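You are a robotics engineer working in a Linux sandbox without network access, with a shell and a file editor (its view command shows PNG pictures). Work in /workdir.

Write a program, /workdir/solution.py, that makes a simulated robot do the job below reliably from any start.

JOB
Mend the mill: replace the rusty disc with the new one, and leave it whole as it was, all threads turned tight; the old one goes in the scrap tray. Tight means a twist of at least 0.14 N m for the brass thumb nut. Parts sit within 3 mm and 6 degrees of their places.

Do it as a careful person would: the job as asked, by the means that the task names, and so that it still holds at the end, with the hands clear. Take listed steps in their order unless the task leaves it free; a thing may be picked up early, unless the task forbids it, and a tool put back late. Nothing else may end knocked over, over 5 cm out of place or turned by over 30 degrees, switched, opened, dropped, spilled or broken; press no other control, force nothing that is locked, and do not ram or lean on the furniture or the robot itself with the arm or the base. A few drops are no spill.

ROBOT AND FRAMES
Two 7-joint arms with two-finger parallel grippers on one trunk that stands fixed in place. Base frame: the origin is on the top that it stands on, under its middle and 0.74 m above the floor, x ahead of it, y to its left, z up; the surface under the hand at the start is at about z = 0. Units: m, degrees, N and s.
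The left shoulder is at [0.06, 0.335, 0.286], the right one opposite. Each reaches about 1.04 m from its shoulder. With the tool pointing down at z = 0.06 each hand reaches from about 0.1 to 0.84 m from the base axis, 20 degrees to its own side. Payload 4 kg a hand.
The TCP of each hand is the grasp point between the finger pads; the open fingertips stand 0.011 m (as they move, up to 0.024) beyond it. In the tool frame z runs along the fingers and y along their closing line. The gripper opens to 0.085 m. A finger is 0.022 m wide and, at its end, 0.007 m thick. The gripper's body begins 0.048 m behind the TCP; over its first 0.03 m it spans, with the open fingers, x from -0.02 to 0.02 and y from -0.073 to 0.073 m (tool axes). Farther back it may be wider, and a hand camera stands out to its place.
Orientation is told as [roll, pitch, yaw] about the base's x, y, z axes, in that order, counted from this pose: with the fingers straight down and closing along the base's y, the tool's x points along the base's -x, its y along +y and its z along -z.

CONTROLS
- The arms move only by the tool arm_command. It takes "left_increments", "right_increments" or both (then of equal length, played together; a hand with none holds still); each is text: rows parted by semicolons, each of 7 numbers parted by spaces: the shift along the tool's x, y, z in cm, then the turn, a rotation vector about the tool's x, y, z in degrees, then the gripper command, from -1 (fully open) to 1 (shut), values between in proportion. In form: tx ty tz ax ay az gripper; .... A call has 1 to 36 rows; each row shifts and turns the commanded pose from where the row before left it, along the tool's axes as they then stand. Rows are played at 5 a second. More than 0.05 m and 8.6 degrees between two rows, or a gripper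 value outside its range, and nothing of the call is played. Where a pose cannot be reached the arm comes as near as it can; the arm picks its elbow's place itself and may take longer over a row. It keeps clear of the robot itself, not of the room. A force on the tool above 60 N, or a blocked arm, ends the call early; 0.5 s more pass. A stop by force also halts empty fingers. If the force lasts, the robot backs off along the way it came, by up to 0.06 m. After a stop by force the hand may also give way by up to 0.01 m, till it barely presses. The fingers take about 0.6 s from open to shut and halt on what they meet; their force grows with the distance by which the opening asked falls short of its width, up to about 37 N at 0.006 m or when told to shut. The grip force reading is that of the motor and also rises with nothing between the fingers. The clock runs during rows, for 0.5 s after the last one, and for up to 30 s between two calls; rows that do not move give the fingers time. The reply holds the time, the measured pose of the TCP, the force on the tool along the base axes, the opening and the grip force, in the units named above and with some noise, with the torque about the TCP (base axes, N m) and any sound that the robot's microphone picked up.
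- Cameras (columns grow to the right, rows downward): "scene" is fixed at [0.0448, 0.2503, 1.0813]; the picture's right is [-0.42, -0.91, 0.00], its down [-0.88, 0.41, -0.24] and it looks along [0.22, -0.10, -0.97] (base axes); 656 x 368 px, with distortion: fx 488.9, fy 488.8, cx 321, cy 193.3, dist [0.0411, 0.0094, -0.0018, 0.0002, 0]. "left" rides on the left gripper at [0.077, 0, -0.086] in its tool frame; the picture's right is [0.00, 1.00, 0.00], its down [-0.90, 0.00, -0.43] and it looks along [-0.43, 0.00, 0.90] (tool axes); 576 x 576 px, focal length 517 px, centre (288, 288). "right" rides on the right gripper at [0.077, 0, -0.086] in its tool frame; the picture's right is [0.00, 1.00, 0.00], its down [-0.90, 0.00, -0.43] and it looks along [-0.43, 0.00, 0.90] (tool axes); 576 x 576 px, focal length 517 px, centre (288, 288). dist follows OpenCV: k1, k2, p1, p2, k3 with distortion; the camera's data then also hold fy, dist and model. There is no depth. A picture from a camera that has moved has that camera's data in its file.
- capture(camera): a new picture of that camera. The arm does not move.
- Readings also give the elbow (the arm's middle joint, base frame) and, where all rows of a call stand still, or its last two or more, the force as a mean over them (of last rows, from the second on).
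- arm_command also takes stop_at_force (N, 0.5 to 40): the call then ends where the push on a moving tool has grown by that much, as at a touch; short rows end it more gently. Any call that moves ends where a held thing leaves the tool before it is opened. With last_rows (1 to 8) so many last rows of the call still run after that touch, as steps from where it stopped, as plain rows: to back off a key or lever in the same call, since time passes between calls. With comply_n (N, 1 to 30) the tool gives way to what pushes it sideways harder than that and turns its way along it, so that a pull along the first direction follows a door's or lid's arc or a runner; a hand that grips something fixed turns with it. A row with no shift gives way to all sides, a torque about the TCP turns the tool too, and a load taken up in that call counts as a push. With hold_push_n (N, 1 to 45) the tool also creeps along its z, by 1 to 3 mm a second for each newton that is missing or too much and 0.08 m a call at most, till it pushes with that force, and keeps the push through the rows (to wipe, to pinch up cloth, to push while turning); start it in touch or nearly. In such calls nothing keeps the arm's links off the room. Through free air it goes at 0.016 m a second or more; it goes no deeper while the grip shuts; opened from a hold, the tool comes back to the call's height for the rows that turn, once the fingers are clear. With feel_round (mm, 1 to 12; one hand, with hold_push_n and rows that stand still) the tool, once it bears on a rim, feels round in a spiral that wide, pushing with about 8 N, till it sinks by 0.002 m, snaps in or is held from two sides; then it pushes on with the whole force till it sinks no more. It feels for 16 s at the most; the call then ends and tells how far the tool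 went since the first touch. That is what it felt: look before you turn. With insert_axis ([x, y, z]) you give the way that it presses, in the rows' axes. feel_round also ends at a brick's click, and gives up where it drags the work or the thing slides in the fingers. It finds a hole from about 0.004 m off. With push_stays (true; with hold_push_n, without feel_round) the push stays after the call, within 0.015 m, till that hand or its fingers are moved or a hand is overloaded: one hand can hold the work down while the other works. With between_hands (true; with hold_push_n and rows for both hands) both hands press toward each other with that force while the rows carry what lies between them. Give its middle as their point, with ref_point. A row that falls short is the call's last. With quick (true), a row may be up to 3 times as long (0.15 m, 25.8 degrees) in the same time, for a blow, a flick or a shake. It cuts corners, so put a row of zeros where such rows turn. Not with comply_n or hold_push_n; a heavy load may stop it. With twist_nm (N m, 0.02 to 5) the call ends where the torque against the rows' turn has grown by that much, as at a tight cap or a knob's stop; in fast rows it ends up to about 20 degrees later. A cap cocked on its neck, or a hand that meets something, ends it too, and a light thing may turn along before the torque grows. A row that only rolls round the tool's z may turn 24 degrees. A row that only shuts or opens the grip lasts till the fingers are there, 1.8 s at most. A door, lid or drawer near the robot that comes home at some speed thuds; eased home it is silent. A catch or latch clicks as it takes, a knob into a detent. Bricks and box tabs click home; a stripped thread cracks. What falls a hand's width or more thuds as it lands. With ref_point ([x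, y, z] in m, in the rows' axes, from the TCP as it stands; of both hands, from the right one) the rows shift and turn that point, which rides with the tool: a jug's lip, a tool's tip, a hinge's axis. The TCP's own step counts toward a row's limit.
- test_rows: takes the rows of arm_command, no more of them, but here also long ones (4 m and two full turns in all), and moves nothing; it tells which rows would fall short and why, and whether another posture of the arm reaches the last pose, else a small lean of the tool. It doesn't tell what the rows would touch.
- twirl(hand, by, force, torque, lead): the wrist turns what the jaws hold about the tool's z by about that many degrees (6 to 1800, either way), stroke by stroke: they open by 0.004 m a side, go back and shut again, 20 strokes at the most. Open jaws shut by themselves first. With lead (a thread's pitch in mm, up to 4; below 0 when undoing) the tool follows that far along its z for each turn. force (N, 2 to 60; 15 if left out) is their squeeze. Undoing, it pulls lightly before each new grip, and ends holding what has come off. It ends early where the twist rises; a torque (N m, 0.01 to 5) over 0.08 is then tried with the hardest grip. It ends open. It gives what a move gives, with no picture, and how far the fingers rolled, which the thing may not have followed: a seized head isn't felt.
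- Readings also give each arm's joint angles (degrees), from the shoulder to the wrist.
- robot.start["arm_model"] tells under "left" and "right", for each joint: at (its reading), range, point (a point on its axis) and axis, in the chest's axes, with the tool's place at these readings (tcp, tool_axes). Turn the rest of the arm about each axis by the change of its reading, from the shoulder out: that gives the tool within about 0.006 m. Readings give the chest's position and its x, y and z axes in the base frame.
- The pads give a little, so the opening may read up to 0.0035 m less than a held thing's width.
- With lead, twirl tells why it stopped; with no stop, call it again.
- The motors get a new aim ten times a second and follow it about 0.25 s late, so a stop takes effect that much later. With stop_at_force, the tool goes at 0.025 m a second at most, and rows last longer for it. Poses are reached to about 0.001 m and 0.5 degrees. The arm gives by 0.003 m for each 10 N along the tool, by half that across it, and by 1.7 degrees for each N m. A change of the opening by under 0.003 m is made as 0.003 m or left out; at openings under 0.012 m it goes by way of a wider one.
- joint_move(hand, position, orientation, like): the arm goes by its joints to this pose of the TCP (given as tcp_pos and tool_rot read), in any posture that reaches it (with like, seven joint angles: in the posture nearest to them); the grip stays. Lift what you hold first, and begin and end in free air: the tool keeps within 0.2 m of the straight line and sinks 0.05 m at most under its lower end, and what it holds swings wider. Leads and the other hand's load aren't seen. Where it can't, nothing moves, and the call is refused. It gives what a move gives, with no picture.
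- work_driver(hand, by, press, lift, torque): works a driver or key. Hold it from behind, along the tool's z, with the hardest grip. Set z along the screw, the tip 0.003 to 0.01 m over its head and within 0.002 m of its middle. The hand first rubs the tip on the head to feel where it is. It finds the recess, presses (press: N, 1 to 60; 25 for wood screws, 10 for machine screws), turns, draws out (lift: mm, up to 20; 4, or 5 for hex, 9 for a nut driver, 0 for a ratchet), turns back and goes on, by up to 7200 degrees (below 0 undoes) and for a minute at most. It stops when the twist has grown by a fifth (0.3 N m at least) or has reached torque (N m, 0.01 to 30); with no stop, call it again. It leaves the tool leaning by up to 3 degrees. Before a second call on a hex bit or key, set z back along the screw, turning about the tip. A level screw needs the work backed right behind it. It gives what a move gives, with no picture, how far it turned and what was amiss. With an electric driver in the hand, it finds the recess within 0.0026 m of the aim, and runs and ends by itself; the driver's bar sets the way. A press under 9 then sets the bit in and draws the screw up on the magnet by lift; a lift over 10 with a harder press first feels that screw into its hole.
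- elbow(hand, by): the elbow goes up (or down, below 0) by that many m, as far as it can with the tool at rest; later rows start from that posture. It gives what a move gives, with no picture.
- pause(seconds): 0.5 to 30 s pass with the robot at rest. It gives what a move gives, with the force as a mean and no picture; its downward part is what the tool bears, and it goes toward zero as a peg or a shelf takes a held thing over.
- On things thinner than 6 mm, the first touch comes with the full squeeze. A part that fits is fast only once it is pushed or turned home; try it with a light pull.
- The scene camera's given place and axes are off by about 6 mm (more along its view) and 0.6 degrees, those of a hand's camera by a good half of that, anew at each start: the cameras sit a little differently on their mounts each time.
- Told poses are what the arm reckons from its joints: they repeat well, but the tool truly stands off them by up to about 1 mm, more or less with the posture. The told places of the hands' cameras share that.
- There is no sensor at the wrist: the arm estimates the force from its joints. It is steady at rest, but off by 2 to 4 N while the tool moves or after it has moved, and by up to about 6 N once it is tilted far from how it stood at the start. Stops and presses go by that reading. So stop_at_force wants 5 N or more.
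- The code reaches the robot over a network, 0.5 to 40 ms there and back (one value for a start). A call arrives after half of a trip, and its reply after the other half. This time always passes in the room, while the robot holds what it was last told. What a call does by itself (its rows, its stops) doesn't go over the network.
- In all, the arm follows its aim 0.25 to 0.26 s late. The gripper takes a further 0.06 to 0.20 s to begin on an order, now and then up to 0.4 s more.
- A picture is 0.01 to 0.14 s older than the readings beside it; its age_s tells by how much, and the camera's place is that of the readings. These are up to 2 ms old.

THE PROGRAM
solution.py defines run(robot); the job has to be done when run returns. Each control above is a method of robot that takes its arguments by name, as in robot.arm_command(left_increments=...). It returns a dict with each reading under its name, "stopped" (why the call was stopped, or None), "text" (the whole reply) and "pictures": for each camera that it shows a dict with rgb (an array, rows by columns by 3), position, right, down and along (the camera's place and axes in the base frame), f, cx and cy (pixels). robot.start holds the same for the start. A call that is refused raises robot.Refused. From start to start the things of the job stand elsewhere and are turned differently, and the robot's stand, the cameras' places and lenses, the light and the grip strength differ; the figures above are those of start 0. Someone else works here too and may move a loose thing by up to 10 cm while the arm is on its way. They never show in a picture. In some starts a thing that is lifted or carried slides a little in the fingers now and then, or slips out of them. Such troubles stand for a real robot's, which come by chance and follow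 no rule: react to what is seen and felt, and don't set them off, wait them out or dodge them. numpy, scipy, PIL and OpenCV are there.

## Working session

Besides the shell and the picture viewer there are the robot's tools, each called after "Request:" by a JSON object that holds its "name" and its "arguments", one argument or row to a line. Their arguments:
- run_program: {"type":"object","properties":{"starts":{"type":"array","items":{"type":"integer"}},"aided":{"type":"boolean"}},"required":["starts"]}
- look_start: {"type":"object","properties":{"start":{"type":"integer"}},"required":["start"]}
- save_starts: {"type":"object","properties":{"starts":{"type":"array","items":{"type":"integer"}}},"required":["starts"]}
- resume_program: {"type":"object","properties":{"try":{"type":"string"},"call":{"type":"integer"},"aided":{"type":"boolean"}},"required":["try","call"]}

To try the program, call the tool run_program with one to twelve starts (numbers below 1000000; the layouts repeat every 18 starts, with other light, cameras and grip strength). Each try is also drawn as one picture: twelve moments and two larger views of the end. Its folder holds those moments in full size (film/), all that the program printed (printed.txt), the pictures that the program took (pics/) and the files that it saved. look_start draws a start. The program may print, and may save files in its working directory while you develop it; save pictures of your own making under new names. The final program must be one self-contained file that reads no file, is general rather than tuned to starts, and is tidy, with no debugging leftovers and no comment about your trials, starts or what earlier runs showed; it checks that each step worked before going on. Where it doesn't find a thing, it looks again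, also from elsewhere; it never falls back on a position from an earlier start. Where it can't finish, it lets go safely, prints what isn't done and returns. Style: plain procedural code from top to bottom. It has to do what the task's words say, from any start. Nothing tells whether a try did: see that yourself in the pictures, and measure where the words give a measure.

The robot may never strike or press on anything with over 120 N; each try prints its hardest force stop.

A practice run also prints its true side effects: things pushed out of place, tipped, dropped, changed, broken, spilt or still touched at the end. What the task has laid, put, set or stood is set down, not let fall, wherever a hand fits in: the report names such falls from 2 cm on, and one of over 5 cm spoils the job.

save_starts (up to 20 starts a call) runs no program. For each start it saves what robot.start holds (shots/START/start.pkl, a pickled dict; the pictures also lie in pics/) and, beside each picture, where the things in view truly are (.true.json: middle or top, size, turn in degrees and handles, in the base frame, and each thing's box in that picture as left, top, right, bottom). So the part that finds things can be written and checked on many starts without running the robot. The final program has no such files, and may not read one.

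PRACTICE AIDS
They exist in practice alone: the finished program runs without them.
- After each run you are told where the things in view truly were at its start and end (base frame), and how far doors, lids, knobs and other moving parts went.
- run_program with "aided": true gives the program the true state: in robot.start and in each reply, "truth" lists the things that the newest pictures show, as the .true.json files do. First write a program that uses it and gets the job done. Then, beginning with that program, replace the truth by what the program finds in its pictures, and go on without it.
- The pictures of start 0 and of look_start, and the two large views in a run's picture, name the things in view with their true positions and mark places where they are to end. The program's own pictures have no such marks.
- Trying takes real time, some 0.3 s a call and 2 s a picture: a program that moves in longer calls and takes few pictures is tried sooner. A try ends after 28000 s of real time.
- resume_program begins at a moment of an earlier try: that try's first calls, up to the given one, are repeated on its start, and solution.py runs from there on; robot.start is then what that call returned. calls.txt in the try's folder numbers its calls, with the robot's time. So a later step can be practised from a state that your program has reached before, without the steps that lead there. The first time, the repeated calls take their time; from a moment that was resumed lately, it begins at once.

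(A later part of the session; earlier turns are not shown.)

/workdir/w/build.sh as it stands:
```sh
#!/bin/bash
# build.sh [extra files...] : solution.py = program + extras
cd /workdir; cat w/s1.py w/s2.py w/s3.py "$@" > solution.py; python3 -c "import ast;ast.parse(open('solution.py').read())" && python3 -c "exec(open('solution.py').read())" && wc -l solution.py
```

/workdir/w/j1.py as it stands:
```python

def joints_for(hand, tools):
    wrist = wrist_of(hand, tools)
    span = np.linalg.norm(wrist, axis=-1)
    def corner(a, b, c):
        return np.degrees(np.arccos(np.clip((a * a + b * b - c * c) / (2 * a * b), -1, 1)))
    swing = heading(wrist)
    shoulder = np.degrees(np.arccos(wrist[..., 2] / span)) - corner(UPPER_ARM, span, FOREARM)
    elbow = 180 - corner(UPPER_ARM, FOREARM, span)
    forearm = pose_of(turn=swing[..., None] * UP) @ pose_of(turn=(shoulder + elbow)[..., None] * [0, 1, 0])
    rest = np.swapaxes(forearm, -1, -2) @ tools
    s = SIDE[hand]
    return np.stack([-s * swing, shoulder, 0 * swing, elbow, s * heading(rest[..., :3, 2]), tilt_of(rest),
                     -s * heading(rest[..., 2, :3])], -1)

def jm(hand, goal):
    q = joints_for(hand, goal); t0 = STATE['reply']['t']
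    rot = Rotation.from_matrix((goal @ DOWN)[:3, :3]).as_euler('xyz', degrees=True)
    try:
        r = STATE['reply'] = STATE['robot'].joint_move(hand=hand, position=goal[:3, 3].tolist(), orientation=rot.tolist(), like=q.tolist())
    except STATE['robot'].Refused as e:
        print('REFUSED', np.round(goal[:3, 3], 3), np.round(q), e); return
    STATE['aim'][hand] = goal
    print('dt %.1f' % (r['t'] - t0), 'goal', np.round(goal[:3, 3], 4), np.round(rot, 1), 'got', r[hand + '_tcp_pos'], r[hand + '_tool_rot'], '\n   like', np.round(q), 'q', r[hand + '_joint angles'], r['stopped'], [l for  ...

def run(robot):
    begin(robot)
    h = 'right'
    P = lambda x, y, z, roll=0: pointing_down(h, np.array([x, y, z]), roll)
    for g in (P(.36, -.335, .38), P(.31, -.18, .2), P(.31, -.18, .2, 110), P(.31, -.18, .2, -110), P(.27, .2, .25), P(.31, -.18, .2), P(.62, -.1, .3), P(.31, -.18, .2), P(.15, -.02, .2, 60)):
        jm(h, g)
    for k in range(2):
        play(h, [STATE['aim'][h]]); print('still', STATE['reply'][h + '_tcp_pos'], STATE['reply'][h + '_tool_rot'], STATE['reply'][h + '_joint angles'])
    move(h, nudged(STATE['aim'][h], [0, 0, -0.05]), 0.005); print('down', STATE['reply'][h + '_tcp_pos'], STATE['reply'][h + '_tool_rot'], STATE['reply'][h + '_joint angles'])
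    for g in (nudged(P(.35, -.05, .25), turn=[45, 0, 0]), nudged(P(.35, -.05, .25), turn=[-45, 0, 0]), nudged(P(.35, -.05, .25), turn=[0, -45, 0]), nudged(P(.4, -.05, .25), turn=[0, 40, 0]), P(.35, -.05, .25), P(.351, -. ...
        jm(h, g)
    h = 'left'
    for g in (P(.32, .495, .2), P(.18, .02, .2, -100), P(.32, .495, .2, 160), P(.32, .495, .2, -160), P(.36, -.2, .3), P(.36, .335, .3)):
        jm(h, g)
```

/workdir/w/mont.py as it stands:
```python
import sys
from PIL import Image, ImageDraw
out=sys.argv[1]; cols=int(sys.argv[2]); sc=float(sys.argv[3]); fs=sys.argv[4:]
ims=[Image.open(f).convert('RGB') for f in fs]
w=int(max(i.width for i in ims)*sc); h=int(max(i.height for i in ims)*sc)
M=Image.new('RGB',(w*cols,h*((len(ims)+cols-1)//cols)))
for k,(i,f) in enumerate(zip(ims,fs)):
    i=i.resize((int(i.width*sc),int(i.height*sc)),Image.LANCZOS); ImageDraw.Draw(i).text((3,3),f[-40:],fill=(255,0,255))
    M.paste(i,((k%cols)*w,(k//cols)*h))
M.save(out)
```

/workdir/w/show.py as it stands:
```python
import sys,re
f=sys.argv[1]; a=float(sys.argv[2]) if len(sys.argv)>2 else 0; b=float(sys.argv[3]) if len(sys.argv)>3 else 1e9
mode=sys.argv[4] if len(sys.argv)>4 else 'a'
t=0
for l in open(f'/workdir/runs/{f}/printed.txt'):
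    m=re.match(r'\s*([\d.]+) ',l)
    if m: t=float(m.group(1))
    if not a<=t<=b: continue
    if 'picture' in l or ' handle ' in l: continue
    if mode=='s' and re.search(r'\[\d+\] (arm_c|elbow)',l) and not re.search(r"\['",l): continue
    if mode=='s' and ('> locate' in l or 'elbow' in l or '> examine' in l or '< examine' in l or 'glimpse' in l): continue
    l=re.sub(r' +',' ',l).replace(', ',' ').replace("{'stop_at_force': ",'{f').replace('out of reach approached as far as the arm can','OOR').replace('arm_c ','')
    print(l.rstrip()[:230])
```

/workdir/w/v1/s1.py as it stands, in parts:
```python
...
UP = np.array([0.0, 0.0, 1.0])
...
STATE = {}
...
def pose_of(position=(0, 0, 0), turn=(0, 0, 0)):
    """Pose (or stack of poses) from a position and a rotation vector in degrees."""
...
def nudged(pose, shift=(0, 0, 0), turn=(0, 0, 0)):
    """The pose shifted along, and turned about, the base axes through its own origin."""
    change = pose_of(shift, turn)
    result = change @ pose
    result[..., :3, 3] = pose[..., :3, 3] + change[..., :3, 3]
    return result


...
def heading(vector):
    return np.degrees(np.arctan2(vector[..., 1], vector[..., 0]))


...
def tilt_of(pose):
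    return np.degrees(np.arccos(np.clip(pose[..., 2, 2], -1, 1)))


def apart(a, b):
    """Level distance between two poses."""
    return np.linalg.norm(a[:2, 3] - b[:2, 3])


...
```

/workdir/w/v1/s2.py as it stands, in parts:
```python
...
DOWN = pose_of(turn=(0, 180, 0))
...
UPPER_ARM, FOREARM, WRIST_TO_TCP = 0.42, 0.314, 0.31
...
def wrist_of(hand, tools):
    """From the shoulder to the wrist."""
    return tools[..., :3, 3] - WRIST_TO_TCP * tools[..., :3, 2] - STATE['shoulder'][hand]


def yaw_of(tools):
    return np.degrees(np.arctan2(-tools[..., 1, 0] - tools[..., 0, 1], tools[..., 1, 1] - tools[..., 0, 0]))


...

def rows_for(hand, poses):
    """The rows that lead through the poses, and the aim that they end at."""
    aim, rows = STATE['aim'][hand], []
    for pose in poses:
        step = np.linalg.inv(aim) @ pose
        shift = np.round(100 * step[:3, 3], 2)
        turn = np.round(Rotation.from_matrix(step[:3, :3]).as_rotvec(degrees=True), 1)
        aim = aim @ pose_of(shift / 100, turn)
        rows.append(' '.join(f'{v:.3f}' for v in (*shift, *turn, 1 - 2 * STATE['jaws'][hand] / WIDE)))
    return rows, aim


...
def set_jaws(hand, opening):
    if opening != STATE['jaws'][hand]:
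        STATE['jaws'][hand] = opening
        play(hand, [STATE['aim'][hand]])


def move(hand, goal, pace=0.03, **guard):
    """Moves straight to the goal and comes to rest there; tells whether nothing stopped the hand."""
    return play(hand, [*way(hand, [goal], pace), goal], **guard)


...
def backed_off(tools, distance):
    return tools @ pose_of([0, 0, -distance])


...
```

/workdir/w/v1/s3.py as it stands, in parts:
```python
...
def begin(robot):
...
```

Request:
{"name": "run_program", "arguments": {
  "starts": [0],
  "aided": true
}}

```text
start 0: the program ran to its end; ended at 133 s after 26 calls; force stops 0; side effects: none; picture: runs/020_start0/film.png
truly, at the start (base frame, m): food mill bowl middle [0.274, 0.275, 0.059], turned -95.0 degrees; new disc middle [0.348, 0.004, 0.025], turned 13.0 degrees; mill crank middle [0.264, 0.218, 0.098], turned -95.0 degrees; brass thumb nut middle [0.265, 0.231, 0.116], turned -95.0 degrees; rusty disc middle [0.265, 0.231, 0.075], turned -95.0 degrees; scrap tray top [0.31, -0.18, 0.004], turned -90.0 degrees; crank rest middle [0.32, 0.495, 0.03], turned -90.0 degrees; leaflet middle [0.596, 0.288, 0.133], turned -98.0 degrees; scrap tray middle [0.31, -0.18, 0.011], turned -90.0 degrees
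truly, at the end (base frame, m): food mill bowl middle [0.274, 0.275, 0.059], turned -95.0 degrees; new disc middle [0.348, 0.004, 0.025], turned 13.0 degrees; mill crank middle [0.264, 0.218, 0.098], turned -95.0 degrees; brass thumb nut middle [0.265, 0.231, 0.116], turned -95.0 degrees; rusty disc middle [0.265, 0.231, 0.075], turned -95.0 degrees; scrap tray top [0.31, -0.18, 0.004], turned -90.0 degrees; leaflet middle [0.596, 0.288, 0.133], turned -98.0 degrees; crank rest middle [0.32, 0.495, 0.03], turned -90.0 degrees; scrap tray middle [0.31, -0.18, 0.011], turned -90.0 degrees
, 52.4, 76.9] None []
dt 5.3 goal [ 0.35 -0.05  0.25] [  35.4  -29.9 -145. ] got [0.3503, -0.0501, 0.2502] [35.4, -29.7, -145.0] 
   like [ 60.  44.   0.  69.  21. 107. -17.] q [60.3, 43.1, 1.2, 70.1, 21.3, 106.1, -15.9] None []
dt 3.8 goal [ 0.35 -0.05  0.25] [  35.2   30.1 -125.5] got [0.3503, -0.05, 0.2501] [35.1, 30.0, -125.5] 
   like [ 77.  11.   0. 126.  62.  51. -77.] q [75.2, 10.3, -0.3, 126.7, 62.7, 50.3, -76.1] None []
dt 5.1 goal [ 0.4  -0.05  0.25] [ -28.4  -29.4 -132.2] got [0.4002, -0.0504, 0.25] [-28.6, -29.3, -132.2] 
   like [ 28.  46.   0.  60. -19. 109.  12.] q [26.5, 46.6, -1.5, 59.8, -17.6, 109.2, 11.8] None []
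dt 2.9 goal [ 0.35 -0.05  0.25] [   0.     0.  -135.2] got [0.3498, -0.05, 0.2496] [0.0, -0.3, -135.2] 
   like [45. 16.  0. 98.  0. 66.  0.] q [43.9, 16.4, 0.0, 98.2, 0.0, 65.8, 0.9] None []
dt 0.8 goal [ 0.351 -0.05   0.25 ] [   0.    -0.  -135.3] got [0.3512, -0.0502, 0.2497] [0.0, -0.3, -135.3] 
   like [45. 16.  0. 98.  0. 66.  0.] q [43.7, 16.4, 0.1, 98.0, 0.0, 65.8, 1.1] None []
dt 0.8 goal [ 0.351 -0.05   0.25 ] [   0.    -0.  -135.3] got [0.3511, -0.0502, 0.2496] [0.0, -0.3, -135.3] 
   like [45. 16.  0. 98.  0. 66.  0.] q [43.7, 16.4, 0.1, 98.0, 0.0, 65.8, 1.1] None []
dt 2.6 goal [ 0.36  -0.335  0.38 ] [  0.   -0.  179.8] got [0.3596, -0.335, 0.3802] [-0.1, 0.4, 179.7] 
   like [-0. -2. -0. 95. -0. 87. -0.] q [6.3, -2.4, 7.3, 95.4, 0.2, 86.6, 0.7] None []
dt 8.7 goal [0.32  0.495 0.2  ] [   0.    -0.  -148.5] got [0.3203, 0.4952, 0.2] [-0.2, 0.0, -148.4] 
   like [-32.   8.   0. 120.  -0.  52.  -0.] q [-29.1, 8.1, 3.7, 119.7, -0.5, 52.2, 1.6] None []
dt 5.6 goal [0.18 0.02 0.2 ] [ 0.   0.  10.9] got [0.1795, 0.0204, 0.1998] [0.1, -0.1, 11.1] 
   like [ 69.  12.  -0. 115.   0.  53. 100.] q [66.1, 11.3, -3.1, 115.8, 0.9, 53.0, 99.2] None []
dt 13.7 goal [0.32  0.495 0.2  ] [ 0.  -0.  11.5] got [0.3195, 0.495, 0.1996] [0.0, 0.0, 11.3] 
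   like [ -32.    8.    0.  120.   -0.   52. -160.] q [-30.8, 8.1, 2.1, 119.9, -0.4, 52.0, -158.1] None []
dt 16.8 goal [0.32  0.495 0.2  ] [ 0.  -0.  51.5] got [0.3199, 0.4947, 0.1996] [-0.1, -0.2, 51.8] 
   like [-32.   8.   0. 120.   0.  52. 160.] q [-35.5, 8.1, -3.2, 119.9, 0.6, 51.8, 160.1] None []
REFUSED [ 0.36 -0.2   0.3 ] [61. 46. -0. 38.  0. 96.  0.] it found no way there; nothing moved
dt 8.8 goal [0.36  0.335 0.3  ] [  0.   -0.  179.9] got [0.3597, 0.335, 0.3002] [0.0, 0.1, 179.6] 
   like [  0.   0.  -0. 108.  -0.  72.  -0.] q [-9.9, 0.3, -8.6, 107.7, 0.0, 71.9, 1.6] None []
```

```bash
cd /workdir && head -28 runs/020_start0/printed.txt
```

```text
dt 7.5 goal [ 0.36  -0.335  0.38 ] [  0.   -0.  179.8] got [0.3604, -0.3354, 0.3805] [0.0, 0.1, 179.6] 
   like [-0. -2. -0. 95. -0. 87. -0.] q [12.8, -2.4, 13.4, 95.3, 0.6, 86.9, 0.1] None []
dt 2.4 goal [ 0.31 -0.18  0.2 ] [   0.   -0. -148.] got [0.3101, -0.18, 0.1999] [0.0, 0.2, -148.2] 
   like [ 32.   6.   0. 122.   0.  52.   0.] q [27.9, 6.1, -3.1, 122.3, 0.4, 51.5, 0.6] None []
dt 6.3 goal [ 0.31 -0.18  0.2 ] [  0.  -0. -38.] got [0.3097, -0.1796, 0.1999] [0.2, 0.2, -38.3] 
   like [ 32.   6.   0. 122.   0.  52. 110.] q [27.5, 6.2, -3.3, 122.2, 0.2, 51.6, 110.8] None []
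dt 11.7 goal [ 0.31 -0.18  0.2 ] [ -0.  -0. 102.] got [0.3101, -0.18, 0.1998] [-0.1, 0.0, 102.0] 
   like [  32.    6.    0.  122.   -0.   52. -110.] q [31.9, 6.1, 1.3, 122.3, -0.1, 51.6, -108.5] None []
dt 6.2 goal [0.27 0.2  0.25] [   0.    -0.  -111.1] got [0.2699, 0.1997, 0.2504] [0.2, -0.2, -111.3] 
   like [69. 39.  0. 61.  0. 80.  0.] q [67.4, 38.4, -2.1, 61.8, 1.5, 80.0, -0.6] None []
dt 3.4 goal [ 0.31 -0.18  0.2 ] [   0.   -0. -148.] got [0.3097, -0.1804, 0.1997] [-0.2, -0.1, -147.9] 
   like [ 32.   6.   0. 122.   0.  52.   0.] q [32.8, 6.0, 2.5, 122.3, -0.6, 51.8, 2.2] None []
dt 4.2 goal [ 0.62 -0.1   0.3 ] [   0.    -0.  -157.2] got [0.6199, -0.1, 0.3001] [0.3, 0.0, -156.9] 
   like [23. 44.  0. 43. -0. 94. -0.] q [22.6, 43.9, 0.7, 42.4, -0.2, 93.7, 1.0] None []
dt 4.2 goal [ 0.31 -0.18  0.2 ] [   0.   -0. -148.] got [0.3102, -0.1799, 0.2002] [0.1, -0.1, -148.1] 
   like [ 32.   6.   0. 122.   0.  52.   0.] q [28.0, 6.3, -3.2, 121.9, 0.6, 51.9, 0.4] None []
dt 3.8 goal [ 0.15 -0.02  0.2 ] [  0.    0.  -45.4] got [0.1495, -0.0196, 0.2] [0.1, -0.2, -45.2] 
   like [ 75.  10.   0. 117.   0.  53.  60.] q [73.3, 10.1, -0.7, 117.2, 0.5, 52.8, 60.5] None []
still [0.1497, -0.0198, 0.2] [0.0, -0.2, -45.3] [73.3, 10.1, -0.7, 117.3, 0.4, 52.7, 60.5]
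still [0.1498, -0.0198, 0.2] [0.1, -0.2, -45.3] [73.3, 10.1, -0.7, 117.3, 0.4, 52.7, 60.5]
down [0.1497, -0.0199, 0.1501] [0.0, -0.2, -45.3] [72.8, 15.3, -1.3, 122.2, 0.8, 42.5, 60.1]
dt 3.8 goal [ 0.35 -0.05  0.25] [ -35.4   29.9 -145. ] got [0.3506, -0.0502, 0.2502] [-35.3, 29.8, -144.9] 
   like [ 13.  11.   0. 126. -62.  51.  76.] q [13.0, 11.1, 1.6, 125.7, -61.4, 52.4, 76.9] None []
dt 5.3 goal [ 0.35 -0.05  0.25] [  35.4  -29.9 -145. ] got [0.3503, -0.0501, 0.2502] [35.4, -29.7, -145.0] 
   like [ 60.  44.   0.  69.  21. 107. -17.] q [60.3, 43.1, 1.2, 70.1, 21.3, 106.1, -15.9] None []
dt 3.8 goal [ 0.35 -0.05  0.25] [  35.2   30.1 -125.5] got [0.3503, -0.05, 0.2501] [35.1, 30.0, -125.5] 
   like [ 77.  11.   0. 126.  62.  51. -77.] q [75.2, 10.3, -0.3, 126.7, 62.7, 50.3, -76.1] None []
dt 5.1 goal [ 0.4  -0.05  0.25] [ -28.4  -29.4 -132.2] got [0.4002, -0.0504, 0.25] [-28.6, -29.3, -132.2] 
```

```bash
cd /workdir && python3 w/show.py 019_start4 0 2000 s | tail -75 | cut -c1-210; grep -n "twirl" runs/019_start4/calls.txt | tail -3; grep -n twirl runs/019_start1/calls.txt | tail -3
```

```text
 410.6 > pick_up [new disc mill]
 410.6 > plan_move [new disc mill]
 410.6 < plan_move = [left (1.3 0.0 49.6 y180.0 t172.5) mill]
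 410.6 > reach_for [left new disc (1.3 0.0 49.6 y180.0 t172.5)]
 419.6 - track [view new disc 0.25] = True (703.3 -6.7 0.0 y150.0 t0.0) q 0.85 TRUE c(703 -8 25) y106.0 t0 z[0.0 0.05]
 423.6 - track [view new disc 0.25] = True (703.4 -7.1 0.0 y150.0 t0.0) q 0.64 s0.67 TRUE c(703 -8 25) y106.0 t0 z[0.0 0.05]
 426.0 < pick_up = mill
 426.0 > set_down [mill]
 430.3 - measure_load [view new disc] = None (702.9 -6.5 61.2 y150.0 t0.1) held(-6.2 -0.3 50.2 y180.0 t172.2) q 0.89 TRUE c(703 -7 87) y106.0 t0 z[0.062 0.112]
 436.4 - measure_load [view new disc] = None (496.0 5.9 130.2 y143.2 t0.4) held(-5.9 -0.4 49.8 y180.0 t172.2) q 0.81 TRUE c(496 5 155) y99.0 t0 z[0.13 0.181]
 436.4 - track [view mill 0.45] = True (496.2 5.5 0.0 y-6.9 t0.0) q 0.99 TRUE c(452 15 59) y-8.0 t0 z[0.0 0.118]
 443.5 [230] l 27 {f6} [495.8 5.8 100.4] [0.1 8.0 143.3] F [-0.4 0.3 2.1] w 0.018 q [29 39 -10 92 10 41 -8] e [294 202 611] ['stopped in row 27 (left hand): the force on the tool changed by as much as was asked
 448.5 - track [view mill 0.45] = True (496.2 5.4 0.0 y-6.9 t0.0) q 1.00 TRUE c(452 15 59) y-8.0 t0 z[0.0 0.118]
 448.5 - track [view new disc] = True (496.7 5.3 49.1 y143.1 t0.0) q 0.68 s0.87 TRUE c(496 4 75) y99.0 t0 z[0.05 0.1]
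 448.5 > bring [crank mill]
 463.0 - find [[view view view] mill [0.496 0.005 0. ] 0.15] = [(496.2 5.1 0.0 y0.0 t0.0) 0.99] TRUE c(452 15 59) y-8.0 t0 z[0.0 0.118]
 463.0 > pick_up [crank mill]
 463.0 > plan_move [crank mill]
 463.0 < plan_move = [left (-0.0 -0.0 54.7 y-150.0 t180.0) mill]
 463.0 > reach_for [left crank (-0.0 -0.0 54.7 y-150.0 t180.0)]
 471.7 - track [view rest 0.45] = True (205.4 19.7 0.0 y-179.4 t0.0) q 0.64 s0.68 TRUE c(205 19 30) y0.0 t0 z[0.0 0.06]
 471.7 - track [view crank 0.25] = True (205.0 18.4 14.5 y75.4 t0.2) q 0.84 TRUE c(208 30 58) y75.0 t1 z[0.014 0.102]
 476.2 - track [view crank 0.25] = True (204.9 18.5 14.3 y75.5 t0.5) q 0.86 TRUE c(208 30 58) y75.0 t1 z[0.014 0.102]
 478.3 < pick_up = mill 1.5s
 478.3 > set_down [mill]
 482.3 - measure_load [view crank] = None (205.0 18.0 71.5 y75.5 t0.5) held(0.5 -0.3 55.0 y-150.1 t179.9) q 0.88 TRUE c(208 30 115) y75.0 t1 z[0.072 0.159]
 489.9 - measure_load [view crank] = None (495.5 4.8 130.0 y-7.1 t0.3) held(0.7 -0.0 55.0 y-150.0 t179.7) q 0.83 TRUE c(507 3 174) y-8.0 t0 z[0.131 0.218]
 489.9 - track [view mill 0.45] = True (496.3 5.1 0.0 y-7.4 t0.0) q 1.00 TRUE c(452 15 59) y-8.0 t0 z[0.0 0.118]
 496.8 [260] l 25 {f6} [497.2 4.6 109.0] [0.1 0.0 22.9] F [0.4 -0.1 2.4] w 0.0248 q [33 42 -5 81 4 56 117] e [301 176 594] ['stopped in row 25 (left hand): the force on the tool changed by as much as was asked;
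 501.8 - track [view mill 0.45] = True (496.1 5.2 0.0 y-7.4 t0.0) q 0.98 TRUE c(452 15 59) y-8.0 t0 z[0.0 0.118]
 501.8 - track [view crank] = True (495.2 5.6 53.4 y-12.2 t1.8) q 0.41 s0.71 TRUE c(508 1 98) y-13.0 t2 z[0.052 0.143]
 501.8 > bring [nut mill]
 501.8 > pick_up [nut mill]
 501.8 > plan_move [nut mill]
 501.8 > park [left [ 0.421 -0.181 0. ]]
 516.2 < plan_move = [right (-0.0 0.0 28.7 y180.0 t180.0) mill]
 516.2 > reach_for [right nut (-0.0 0.0 28.7 y180.0 t180.0)]
 550.3 - calibrate [[view view view view view view] arr(11200 4 4)] = True [ 1.41 -0.34 -5.48] [-0.12 0.35 0.18] 5.6s
 550.3 - find [[view view view view view view] mill [0.496 0.005 0. ] 0.15] = [(495.1 5.3 0.0 y0.0 t0.0) 0.975] TRUE c(452 15 59) y-8.0 t0 z[0.0 0.118] 2.4s
 567.4 - track [view nut 0.25] = True (419.5 -181.4 0.0 y-150.0 t0.0) q 0.87 TRUE c(420 -182 9) y-137.0 t0 z[0.0 0.018]
 572.5 - track [view nut 0.25] = True (419.4 -181.5 0.0 y-150.0 t0.0) q 0.86 TRUE c(420 -182 9) y-137.0 t0 z[0.0 0.018]
 574.4 < pick_up = mill 10.5s
 574.4 > set_down [mill]
 579.2 - measure_load [view nut] = None (419.2 -182.1 73.8 y-150.0 t1.2) held(-0.5 0.2 29.6 y179.9 t178.5) q 0.72 TRUE c(420 -182 83) y-135.0 t1 z[0.074 0.092]
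 586.1 - measure_load [view nut] = None (495.3 5.4 162.8 y-142.6 t0.6) held(-0.7 0.0 29.6 y179.9 t178.8) q 0.67 s0.52 TRUE c(496 6 172) y-128.0 t2 z[0.163 0.182]
 586.1 - track [view mill 0.45] = True (495.2 5.0 0.0 y-7.7 t0.0) q 1.00 TRUE c(452 15 59) y-8.0 t0 z[0.0 0.118]
 591.0 [313] r 6 {f6} [496.3 5.1 143.5] [-0.9 -0.7 -142.8] F [-0.6 -0.5 2.1] w 0.0288 q [43 41 11 77 -9 62 7] e [267 -144 601] ['stopped in row 6 (right hand): the force on the tool changed by as much as was as
 596.0 - track [view mill 0.45] = True (495.6 5.7 0.0 y-7.7 t0.0) q 1.00 TRUE c(452 16 59) y-8.0 t0 z[0.0 0.118]
 596.0 - track [view nut] = True (495.6 5.6 114.1 y-142.7 t0.0) q 0.84 TRUE c(496 5 123) y-128.0 t0 z[0.114 0.132]
 596.0 > tighten []
 596.0 > reach_for [right nut (-0.0 -0.0 29.0 y-119.2 t180.0)]
 599.4 - track [view mill 0.45] = True (495.5 5.8 0.0 y-7.7 t0.0) q 0.95 TRUE c(452 16 59) y-8.0 t0 z[0.0 0.118]
 599.4 - track [view nut 0.25] = True (495.5 5.7 114.0 y-142.7 t0.0) q 0.86 TRUE c(496 5 123) y-128.0 t0 z[0.114 0.132]
 603.6 - track [view nut 0.25] = True (495.7 5.5 114.1 y-142.7 t0.0) q 0.87 TRUE c(496 5 123) y-128.0 t0 z[0.114 0.132]
 627.1 [323] twirl r 1 {'by': 360 'lead': 1.25 'torque': 0.2} [496.1 5.2 142.0] [0.2 -0.2 98.0] F [-0.2 0.2 0.9] w 0.0444 q [53 43 30 79 -22 64 -102] e [236 -99 591] ['fingers rolled: 360.0' 'strokes: 3']
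 628.3 - track [view mill 0.45] = True (495.4 5.7 0.0 y-7.7 t0.0) q 0.59 s0.59 TRUE c(452 16 59) y-8.0 t0 z[0.0 0.118]
 628.3 - track [view nut 0.25] = True (495.4 6.2 112.7 y-7.7 t0.0) q 0.60 s0.69 TRUE c(496 5 122) y-128.0 t0 z[0.113 0.131]
 656.7 [327] twirl r 1 {'by': 360 'lead': 1.25 'torque': 0.2} [495.8 4.9 140.9] [0.3 -0.1 98.4] F [-0.4 1.3 1.6] w 0.0444 q [50 42 24 78 -18 63 -105] e [244 -113 596] ['fingers rolled: 360.0' 'strokes: 3']
 657.9 - track [view mill 0.45] = True (495.3 5.7 0.0 y-7.7 t0.0) q 0.57 s0.57 TRUE c(452 16 59) y-8.0 t0 z[0.0 0.118]
 657.9 - track [view nut 0.25] = True (495.3 5.8 112.0 y-7.7 t0.0) q 0.52 s0.56 TRUE c(496 5 121) y-127.0 t0 z[0.112 0.13]
 686.4 [331] twirl r 1 {'by': 360 'lead': 1.25 'torque': 0.2} [495.7 5.0 139.6] [0.0 0.4 98.3] F [-0.5 0.2 1.7] w 0.0444 q [50 42 23 78 -17 62 -106] e [245 -114 596] ['fingers rolled: 360.0' 'strokes: 3']
 687.6 - track [view mill 0.45] = True (495.7 5.6 0.0 y-7.7 t0.0) q 0.73 TRUE c(452 16 59) y-8.0 t0 z[0.0 0.118]
 687.6 - track [view nut 0.25] = True (495.7 6.2 109.9 y-7.7 t0.0) q 0.60 s0.69 TRUE c(496 5 119) y-127.0 t0 z[0.11 0.128]
 716.1 [335] twirl r 1 {'by': 360 'lead': 1.25 'torque': 0.2} [496.1 4.6 137.5] [-0.3 0.2 98.1] F [-1.4 0.5 2.2] w 0.0444 q [50 42 22 79 -16 61 -106] e [246 -116 597] ['fingers rolled: 360.0' 'strokes: 3']
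 717.3 - track [view mill 0.45] = True (495.6 5.6 0.0 y-7.7 t0.0) q 0.65 s0.65 TRUE c(452 16 59) y-8.0 t0 z[0.0 0.118]
 717.3 - track [view nut 0.25] = True (495.6 6.4 108.5 y-7.7 t0.0) q 0.65 s0.79 TRUE c(496 5 118) y-127.0 t0 z[0.109 0.127]
 745.8 [339] twirl r 1 {'by': 360 'lead': 1.25 'torque': 0.2} [496.0 4.9 136.3] [-0.3 -0.3 97.7] F [-1.1 0.6 1.8] w 0.0444 q [49 41 21 79 -16 61 -107] e [248 -118 596] ['fingers rolled: 360.0' 'strokes: 3']
 747.0 - track [view mill 0.45] = True (495.6 5.5 0.0 y-7.7 t0.0) q 0.61 s0.61 TRUE c(452 16 59) y-8.0 t0 z[0.0 0.118]
 747.0 - track [view nut 0.25] = True (495.6 6.2 107.4 y-7.7 t0.0) q 0.66 s0.75 TRUE c(496 5 117) y-127.0 t0 z[0.108 0.126]
 783.0 [343] twirl r 1 {'by': 360 'lead': 1.25 'torque': 0.2} [496.3 4.4 134.7] [0.4 0.4 161.7] F [-0.4 0.8 2.0] w 0.0444 q [40 41 5 78 -3 60 -53] e [273 -151 601] ['fingers rolled: 326.0' 'strokes: 4' 'stopped
 784.2 - track [view mill 0.45] = True (496.1 5.1 0.0 y-7.7 t0.0) q 0.66 s0.66 TRUE c(453 16 59) y-8.0 t0 z[0.0 0.118]
 784.2 - track [view nut 0.25] = True (496.0 5.1 107.0 y-7.7 t0.0) q 0.64 s0.64 TRUE c(496 5 116) y-124.0 t0 z[0.107 0.125]
 800.0 [347] twirl r 1 {'by': 30 'lead': 1.25 'torque': 0.25} [495.7 5.6 136.3] [-0.1 0.0 -87.2] F [0.1 0.9 2.0] w 0.0444 q [25 43 -23 77 17 62 42] e [324 -213 592] ['fingers rolled: 2.0' 'strokes: 2' 'stopped:
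 805.1 > park [right [0.496 0.005 0. ]]
The mill is mended.
339:339 745.8 s twirl
343:343 783.0 s twirl
347:347 800.0 s twirl
400:400 809.2 s twirl
404:404 847.0 s twirl
408:408 864.5 s twirl
```

```bash
cd /workdir && python3 w/show.py 019_start4 482 502 a | cut -c1-220; ls runs/019_start4/pics | tr '\n' ' ' | cut -c1-1800; grep -h "track \[view crank\] " runs/01[6-9]*/printed.txt | cut -c1-200
```

```text
 482.3 [253] l 2 [205.0 18.8 126.5] [0.5 0.3 105.4] F [1.1 0.2 -2.8] w 0.0252 q [58 20 -6 120 2 38 7] e [140 207 679]
 482.3 - measure_load [view crank] = None (205.0 18.0 71.5 y75.5 t0.5) held(0.5 -0.3 55.0 y-150.1 t179.9) q 0.88 TRUE c(208 30 115) y75.0 t1 z[0.072 0.159]
 485.5 [255] l 13 {f10} [205.3 19.0 185.1] [0.5 0.4 105.4] F [-0.3 -0.5 -2.5] w 0.0252 q [57 14 -7 115 1 50 8] e [117 248 694]
 488.6 [256] l 13 [496.4 5.3 184.8] [0.1 0.1 22.9] F [0.1 -0.3 -0.2] w 0.0252 q [26 39 -18 75 12 67 111] e [299 217 613]
 489.9 [257] elbow l 1 {'by': 0.2} [496.3 5.1 185.0] [0.1 0.1 22.9] F [0.9 -0.6 0.1] w 0.0252 q [34 37 -4 75 2 66 118] e [275 189 618] ['left hand OOR: row 1']
 489.9 - measure_load [view crank] = None (495.5 4.8 130.0 y-7.1 t0.3) held(0.7 -0.0 55.0 y-150.0 t179.7) q 0.83 TRUE c(507 3 174) y-8.0 t0 z[0.131 0.218]
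 489.9 - track [view mill 0.45] = True (496.3 5.1 0.0 y-7.4 t0.0) q 1.00 TRUE c(452 15 59) y-8.0 t0 z[0.0 0.118]
 491.1 [259] l 3 {f10} [496.4 5.0 177.7] [0.1 0.1 22.9] F [0.7 0.1 0.9] w 0.0252 q [34 38 -4 76 3 65 118] e [277 189 617]
 496.8 [260] l 25 {f6} [497.2 4.6 109.0] [0.1 0.0 22.9] F [0.4 -0.1 2.4] w 0.0248 q [33 42 -5 81 4 56 117] e [301 176 594] ['stopped in row 25 (left hand): the force on the tool changed by as much as was asked; the comma
 497.7 [261] l 1 [497.2 4.6 108.8] [0.1 0.0 22.9] F [0.6 -0.3 1.9] w 0.0424 q [33 42 -4 81 4 55 117] e [301 176 594]
 501.8 [262] l 18 {f10} [496.5 4.4 188.8] [0.1 0.1 22.9] F [0.5 0.3 -1.2] w 0.0424 q [33 37 -6 75 4 67 117] e [278 194 619]
 501.8 - track [view mill 0.45] = True (496.1 5.2 0.0 y-7.4 t0.0) q 0.98 TRUE c(452 15 59) y-8.0 t0 z[0.0 0.118]
 501.8 - track [view crank] = True (495.2 5.6 53.4 y-12.2 t1.8) q 0.41 s0.71 TRUE c(508 1 98) y-13.0 t2 z[0.052 0.143]
 501.8 > locate [mill]
 501.8 > locate [mill]
 501.8 > locate [crank]
 501.8 > bring [nut mill]
 501.8 > locate [mill]
 501.8 > locate [mill]
 501.8 > locate [nut]
 501.8 > pick_up [nut mill]
 501.8 > plan_move [nut mill]
 501.8 > park [left [ 0.421 -0.181 0. ]]
000_left.json 000_left.png 000_right.json 000_right.png 000_scene.json 000_scene.png 001_scene.json 001_scene.png 008_left.json 008_left.png 010_left.json 010_left.png 020_left.json 020_left.png 035_left.json 035_left.png 045_left.json 045_left.png 050_left.json 050_left.png 053_left.json 053_left.png 065_left.json 065_left.png 068_left.json 068_left.png 070_left.json 070_left.png 079_left.json 079_left.png 088_left.json 088_left.png 097_left.json 097_left.png 106_left.json 106_left.png 115_left.json 115_left.png 123_left.json 123_left.png 132_left.json 132_left.png 140_left.json 140_left.png 146_left.json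 146_left.png 151_left.json 151_left.png 155_left.json 155_left.png 161_left.json 161_left.png 166_left.json 166_left.png 169_left.json 169_left.png 173_left.json 173_left.png 181_left.json 181_left.png 183_left.json 183_left.png 188_left.json 188_left.png 191_left.json 191_left.png 196_left.json 196_left.png 201_left.json 201_left.png 203_left.json 203_left.png 207_left.json 207_left.png 220_left.json 220_left.png 227_left.json 227_left.png 231_left.json 231_left.png 237_left.json 237_left.png 243_left.json 243_left.png 246_left.json 246_left.png 250_left.json 250_left.png 255_left.json 255_left.png 257_left.json 257_left.png 263_left.json 263_left.png 266_left.json 266_left.png 272_left.json 272_left.png 275_left.json 275_left.png 277_left.json 277_left.png 281_left.json 281_left.png 286_left.json 286_left.png 289_left.json 289_left.png 294_left.json 294_left.png 298_left.json 298_left.png 304_left.json 304_left.png 313_right.json 313_right.png 315_right.json 315_right.png 319_right.json 319_right.png 327_right.json 327_right.png 335_right.json 335_right.png 338_right.json 338_right.png 343_right.json 343_right.png 346_right.json 346_right.png 351_right.json 351_righ
 294.5     - track [view crank] = True (320.8 495.3 15.1 y-150.0 t1.3) q 0.87 TRUE c(309 488 58) y-150.0 t2 z[0.012, 0.103] 
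 300.2     - track [view crank] = True (370.4 445.4 15.0 y-134.7 t2.9) q 0.88 TRUE c(360 436 57) y-135.0 t4 z[0.01, 0.105] 
 283.9     - track [view crank] = True (205.2 18.3 14.7 y75.5 t0.7) q 0.83 TRUE c(208 31 58) y75.0 t1 z[0.014, 0.102] 
 320.4     - track [view crank] = True (320.9 495.6 15.1 y-150.2 t1.5) q 0.87 TRUE c(309 489 58) y-150.0 t2 z[0.012, 0.103] 
 362.6     - track [view crank] = True (370.4 445.6 15.0 y-134.7 t1.0) q 0.87 TRUE c(361 436 58) y-135.0 t2 z[0.013, 0.103] 
 617.1     - track [view crank] = True (326.9 141.7 54.8 y-70.6 t1.1) q 0.74 TRUE c(332 128 98) y-71.0 t2 z[0.052, 0.143] 
 321.7     - track [view crank] = True (205.2 18.0 14.5 y75.5 t0.2) q 0.82 TRUE c(208 30 58) y75.0 t1 z[0.014, 0.102] 
 501.8     - track [view crank] = True (495.2 5.6 53.4 y-12.2 t1.8) q 0.41 s0.71 TRUE c(508 1 98) y-13.0 t2 z[0.052, 0.143] 
```

```bash
cd /workdir && sed -n 250,266p runs/019_start4/calls.txt; grep -n "picture" runs/019_start4/printed.txt | sed -n 48,56p; ls runs/019_start4/pics/*png | sed -n 50,60p
```

```text
250 477.2 s arm_command
251 478.3 s arm_command
252 481.4 s arm_command
253 482.3 s arm_command
254 482.4 s capture
255 485.5 s arm_command
256 488.6 s arm_command
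257 489.9 s elbow
258 489.9 s capture
259 491.1 s arm_command
260 496.8 s arm_command
261 497.7 s arm_command
262 501.8 s arm_command
263 501.8 s capture
264 504.6 s arm_command
265 508.3 s arm_command
266 509.6 s elbow
378: 457.2         [238] picture left
382: 463.0         [242] picture left
398: 471.7       [247] picture left
402: 476.2       [249] picture left
411: 482.3     [254] picture left
416: 489.9     [258] picture left
423: 501.8     [263] picture left
446: 521.7         [272] picture right
448: 525.3         [274] picture right
runs/019_start4/pics/275_left.png
runs/019_start4/pics/277_left.png
runs/019_start4/pics/281_left.png
runs/019_start4/pics/286_left.png
runs/019_start4/pics/289_left.png
runs/019_start4/pics/294_left.png
runs/019_start4/pics/298_left.png
runs/019_start4/pics/304_left.png
runs/019_start4/pics/313_right.png
runs/019_start4/pics/315_right.png
runs/019_start4/pics/319_right.png
```

```bash
cd /workdir && python3 - <<'E'
import glob,os
for f in sorted(glob.glob('runs/019_start4/pics/*left.png'))[-9:]: print(f)
E
python3 w/mont.py w/o.png 2 1 runs/019_start4/pics/298_left.png runs/019_start4/pics/304_left.png
cat > w/j2.py <<'E'

def run(robot):
    begin(robot); h='left'
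    def tr():
        r=robot.capture(camera='left')
        print([(t['name'],t['centre'],t['yaw'],t['tilt']) for t in r['truth'] if t['name']=='mill crank'], STATE['reply']['left_tcp_pos'], STATE['reply']['left_contact_force'], STATE['reply']['left_torque'], STATE['reply']['left_grip_width'])
    STATE['jaws'][h]=0.0154
    tr()
    set_jaws(h,0.0255); tr()
    set_jaws(h,0.029); tr()
    set_jaws(h,0.042); tr()
    move(h,backed_off(STATE['aim'][h],0.08),0.005); tr()
E
w/build.sh w/j2.py
```

```text
runs/019_start4/pics/272_left.png
runs/019_start4/pics/275_left.png
runs/019_start4/pics/277_left.png
runs/019_start4/pics/281_left.png
runs/019_start4/pics/286_left.png
runs/019_start4/pics/289_left.png
runs/019_start4/pics/294_left.png
runs/019_start4/pics/298_left.png
runs/019_start4/pics/304_left.png
1271 solution.py
```

View /workdir/w/o.png

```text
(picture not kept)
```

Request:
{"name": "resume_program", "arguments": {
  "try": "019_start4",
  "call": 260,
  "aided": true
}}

```text
start 4: the program ran to its end; ended at 504 s after 9 calls; force stops 0; side effects: none; picture: runs/021_start4/film.png
truly, at the start (base frame, m): food mill bowl middle [0.451, 0.016, 0.059], turned -8.0 degrees; new disc middle [0.703, -0.008, 0.025], turned 106.0 degrees; mill crank middle [0.508, 0.004, 0.098], turned -8.0 degrees; brass thumb nut middle [0.495, 0.005, 0.116], turned -8.0 degrees; rusty disc middle [0.495, 0.005, 0.075], turned -8.0 degrees; scrap tray top [0.88, 0.01, 0.004], turned 0.0 degrees; leaflet middle [0.597, 0.307, 0.133], turned 5.0 degrees; crank rest middle [0.205, 0.02, 0.03], turned 0.0 degrees
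truly, at the end (base frame, m): food mill bowl middle [0.452, 0.015, 0.059], turned -8.0 degrees; new disc middle [0.495, 0.004, 0.075], turned 99.0 degrees; mill crank middle [0.508, 0.001, 0.098], turned -13.0 degrees; brass thumb nut middle [0.42, -0.182, 0.009], turned -137.0 degrees; rusty disc middle [0.882, 0.01, 0.029], turned 15.0 degrees; scrap tray top [0.88, 0.01, 0.004], turned 0.0 degrees; leaflet middle [0.597, 0.307, 0.133], turned 5.0 degrees; crank rest middle [0.205, 0.019, 0.03], turned 0.0 degrees; scrap tray middle [0.88, 0.01, 0.011], turned 0.0 degrees
[('mill crank', [0.508, 0.001, 0.098], -13.0, 2)] [0.4968, 0.0047, 0.1089] [0.4, -0.1, 2.4] [0.1, 0.07, 0.29] 0.0248
[('mill crank', [0.508, 0.001, 0.098], -13.0, 2)] [0.4968, 0.0047, 0.1087] [0.6, -0.3, 1.9] [0.09, 0.07, 0.29] 0.0252
[('mill crank', [0.508, 0.001, 0.098], -13.0, 2)] [0.4968, 0.0047, 0.1087] [0.6, -0.3, 1.9] [0.09, 0.06, 0.29] 0.0292
[('mill crank', [0.508, 0.001, 0.098], -13.0, 2)] [0.4968, 0.0047, 0.1087] [0.6, -0.3, 1.9] [0.09, 0.06, 0.28] 0.0424
[('mill crank', [0.508, 0.001, 0.098], -13.0, 2)] [0.4965, 0.0041, 0.1889] [1.3, -0.1, -0.5] [0.12, 0.07, -0.07] 0.0424
```

```bash
cd /workdir && python3 - <<'E'
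import re
s=open('w/s2.py').read()

a=s.index('def yaw_of(tools):'); b=s.index('def rows_for(hand, poses):')
s=s[:a]+'''def joints_for(hand, tools):
    """The joint angles that put the tool at these poses with the elbow straight up."""
    def corner(a, b, opposite):
        return np.degrees(np.arccos(np.clip((a ** 2 + b ** 2 - opposite ** 2) / (2 * a * b), -1, 1)))

    wrist = wrist_of(hand, tools)
    span, swing = np.linalg.norm(wrist, axis=-1), heading(wrist)
    shoulder = np.degrees(np.arccos(wrist[..., 2] / span)) - corner(UPPER_ARM, span, FOREARM)
    elbow = 180 - corner(UPPER_ARM, FOREARM, span)
    forearm = pose_of(turn=swing[..., None] * UP) @ pose_of(turn=(shoulder + elbow)[..., None] * LEFT)
    rest = np.swapaxes(forearm, -1, -2) @ tools
    angles = swing, shoulder, 0 * span, elbow, heading(rest[..., :3, 2]), tilt_of(rest), heading(rest[..., 2, :3])
    return np.stack(angles, -1) * SENSES[hand]


def route(hand, start, goal):
    """The poses that the tool passes when the joints turn evenly, about ten degrees apart."""
    a, b = joints_for(hand, np.array([start, goal])) * SENSES[hand]
    swing, shoulder, _, elbow, twist, bend, roll = np.linspace(a, b, int(abs(b - a).max() / 10) + 2).T
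    tools = pose_of(STATE['shoulder'][hand])
    for angle, axis, length in ((swing, UP, 0), (shoulder, LEFT, UPPER_ARM), (elbow, LEFT, FOREARM),
                                (twist, UP, 0), (bend, LEFT, WRIST_TO_TCP), (180 - roll, UP, 0)):
        tools = tools @ pose_of(turn=np.outer(angle, axis)) @ pose_of(length * UP)
    return tools


def pointing_down(hand, position, roll):
    """The upright tool at a position, with the wrist rolled that far from the middle of its range."""
    yaw = heading(position - STATE['shoulder'][hand]) - 180 + roll
    return pose_of(position, yaw * UP) @ DOWN


def way(hand, goals, pace, swing=8.4):
    """Poses on straight lines from the hand's aim through the goals."""
    poses = [STATE['aim'][hand]]
    for goal in goals:
        shift = (goal - poses[-1])[:3, 3]
        turn = Rotation.from_matrix(goal[:3, :3] @ poses[-1][:3, :3].T).as_rotvec(degrees=True)
        count = int(max(np.linalg.norm(shift) / pace, np.linalg.norm(turn) / swing)) + 1
        shares = np.arange(1, count + 1)[:, None] / count
        poses += list(nudged(poses[-1], shares * shift, shares * turn))
    return poses[1:]


'''+s[b:]
open('w/s2.py','w').write(s)
E
grep -n "roll_of\|lift_elbow\|in_reach\|way(" w/s2.py w/s3.py
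```

```text
w/s2.py:67:def way(hand, goals, pace, swing=8.4):
w/s2.py:91:def in_reach(hand, goals):
w/s2.py:92:    rows = rows_for(hand, way(hand, goals, 0.2, 40))[0]
w/s2.py:125:    return play(hand, [*way(hand, [goal], pace), goal], **guard)
w/s2.py:187:def lift_elbow(hand):
w/s2.py:197:    level = safe_level(hand, np.array([STATE['aim'][hand], *way(hand, [goal], 0.03)]))
w/s2.py:200:    lift_elbow(hand)
w/s2.py:202:    lift_elbow(hand)
w/s2.py:265:    span, roll, lean = span[..., 0], abs(roll_of(hand, tools)), 180 - tilt_of(tools)
w/s2.py:357:            if in_reach(hand, [raised(first, 0.18), first, raised(first, 0.18), raised(last, 0.18), last]):
w/s3.py:166:    for roll in np.array([110, 0, -110]) * (1 if roll_of(hand, STATE['aim'][hand]) > 0 else -1):
w/s3.py:341:        if not play(hand, way(hand, stops, 0.001)):
```

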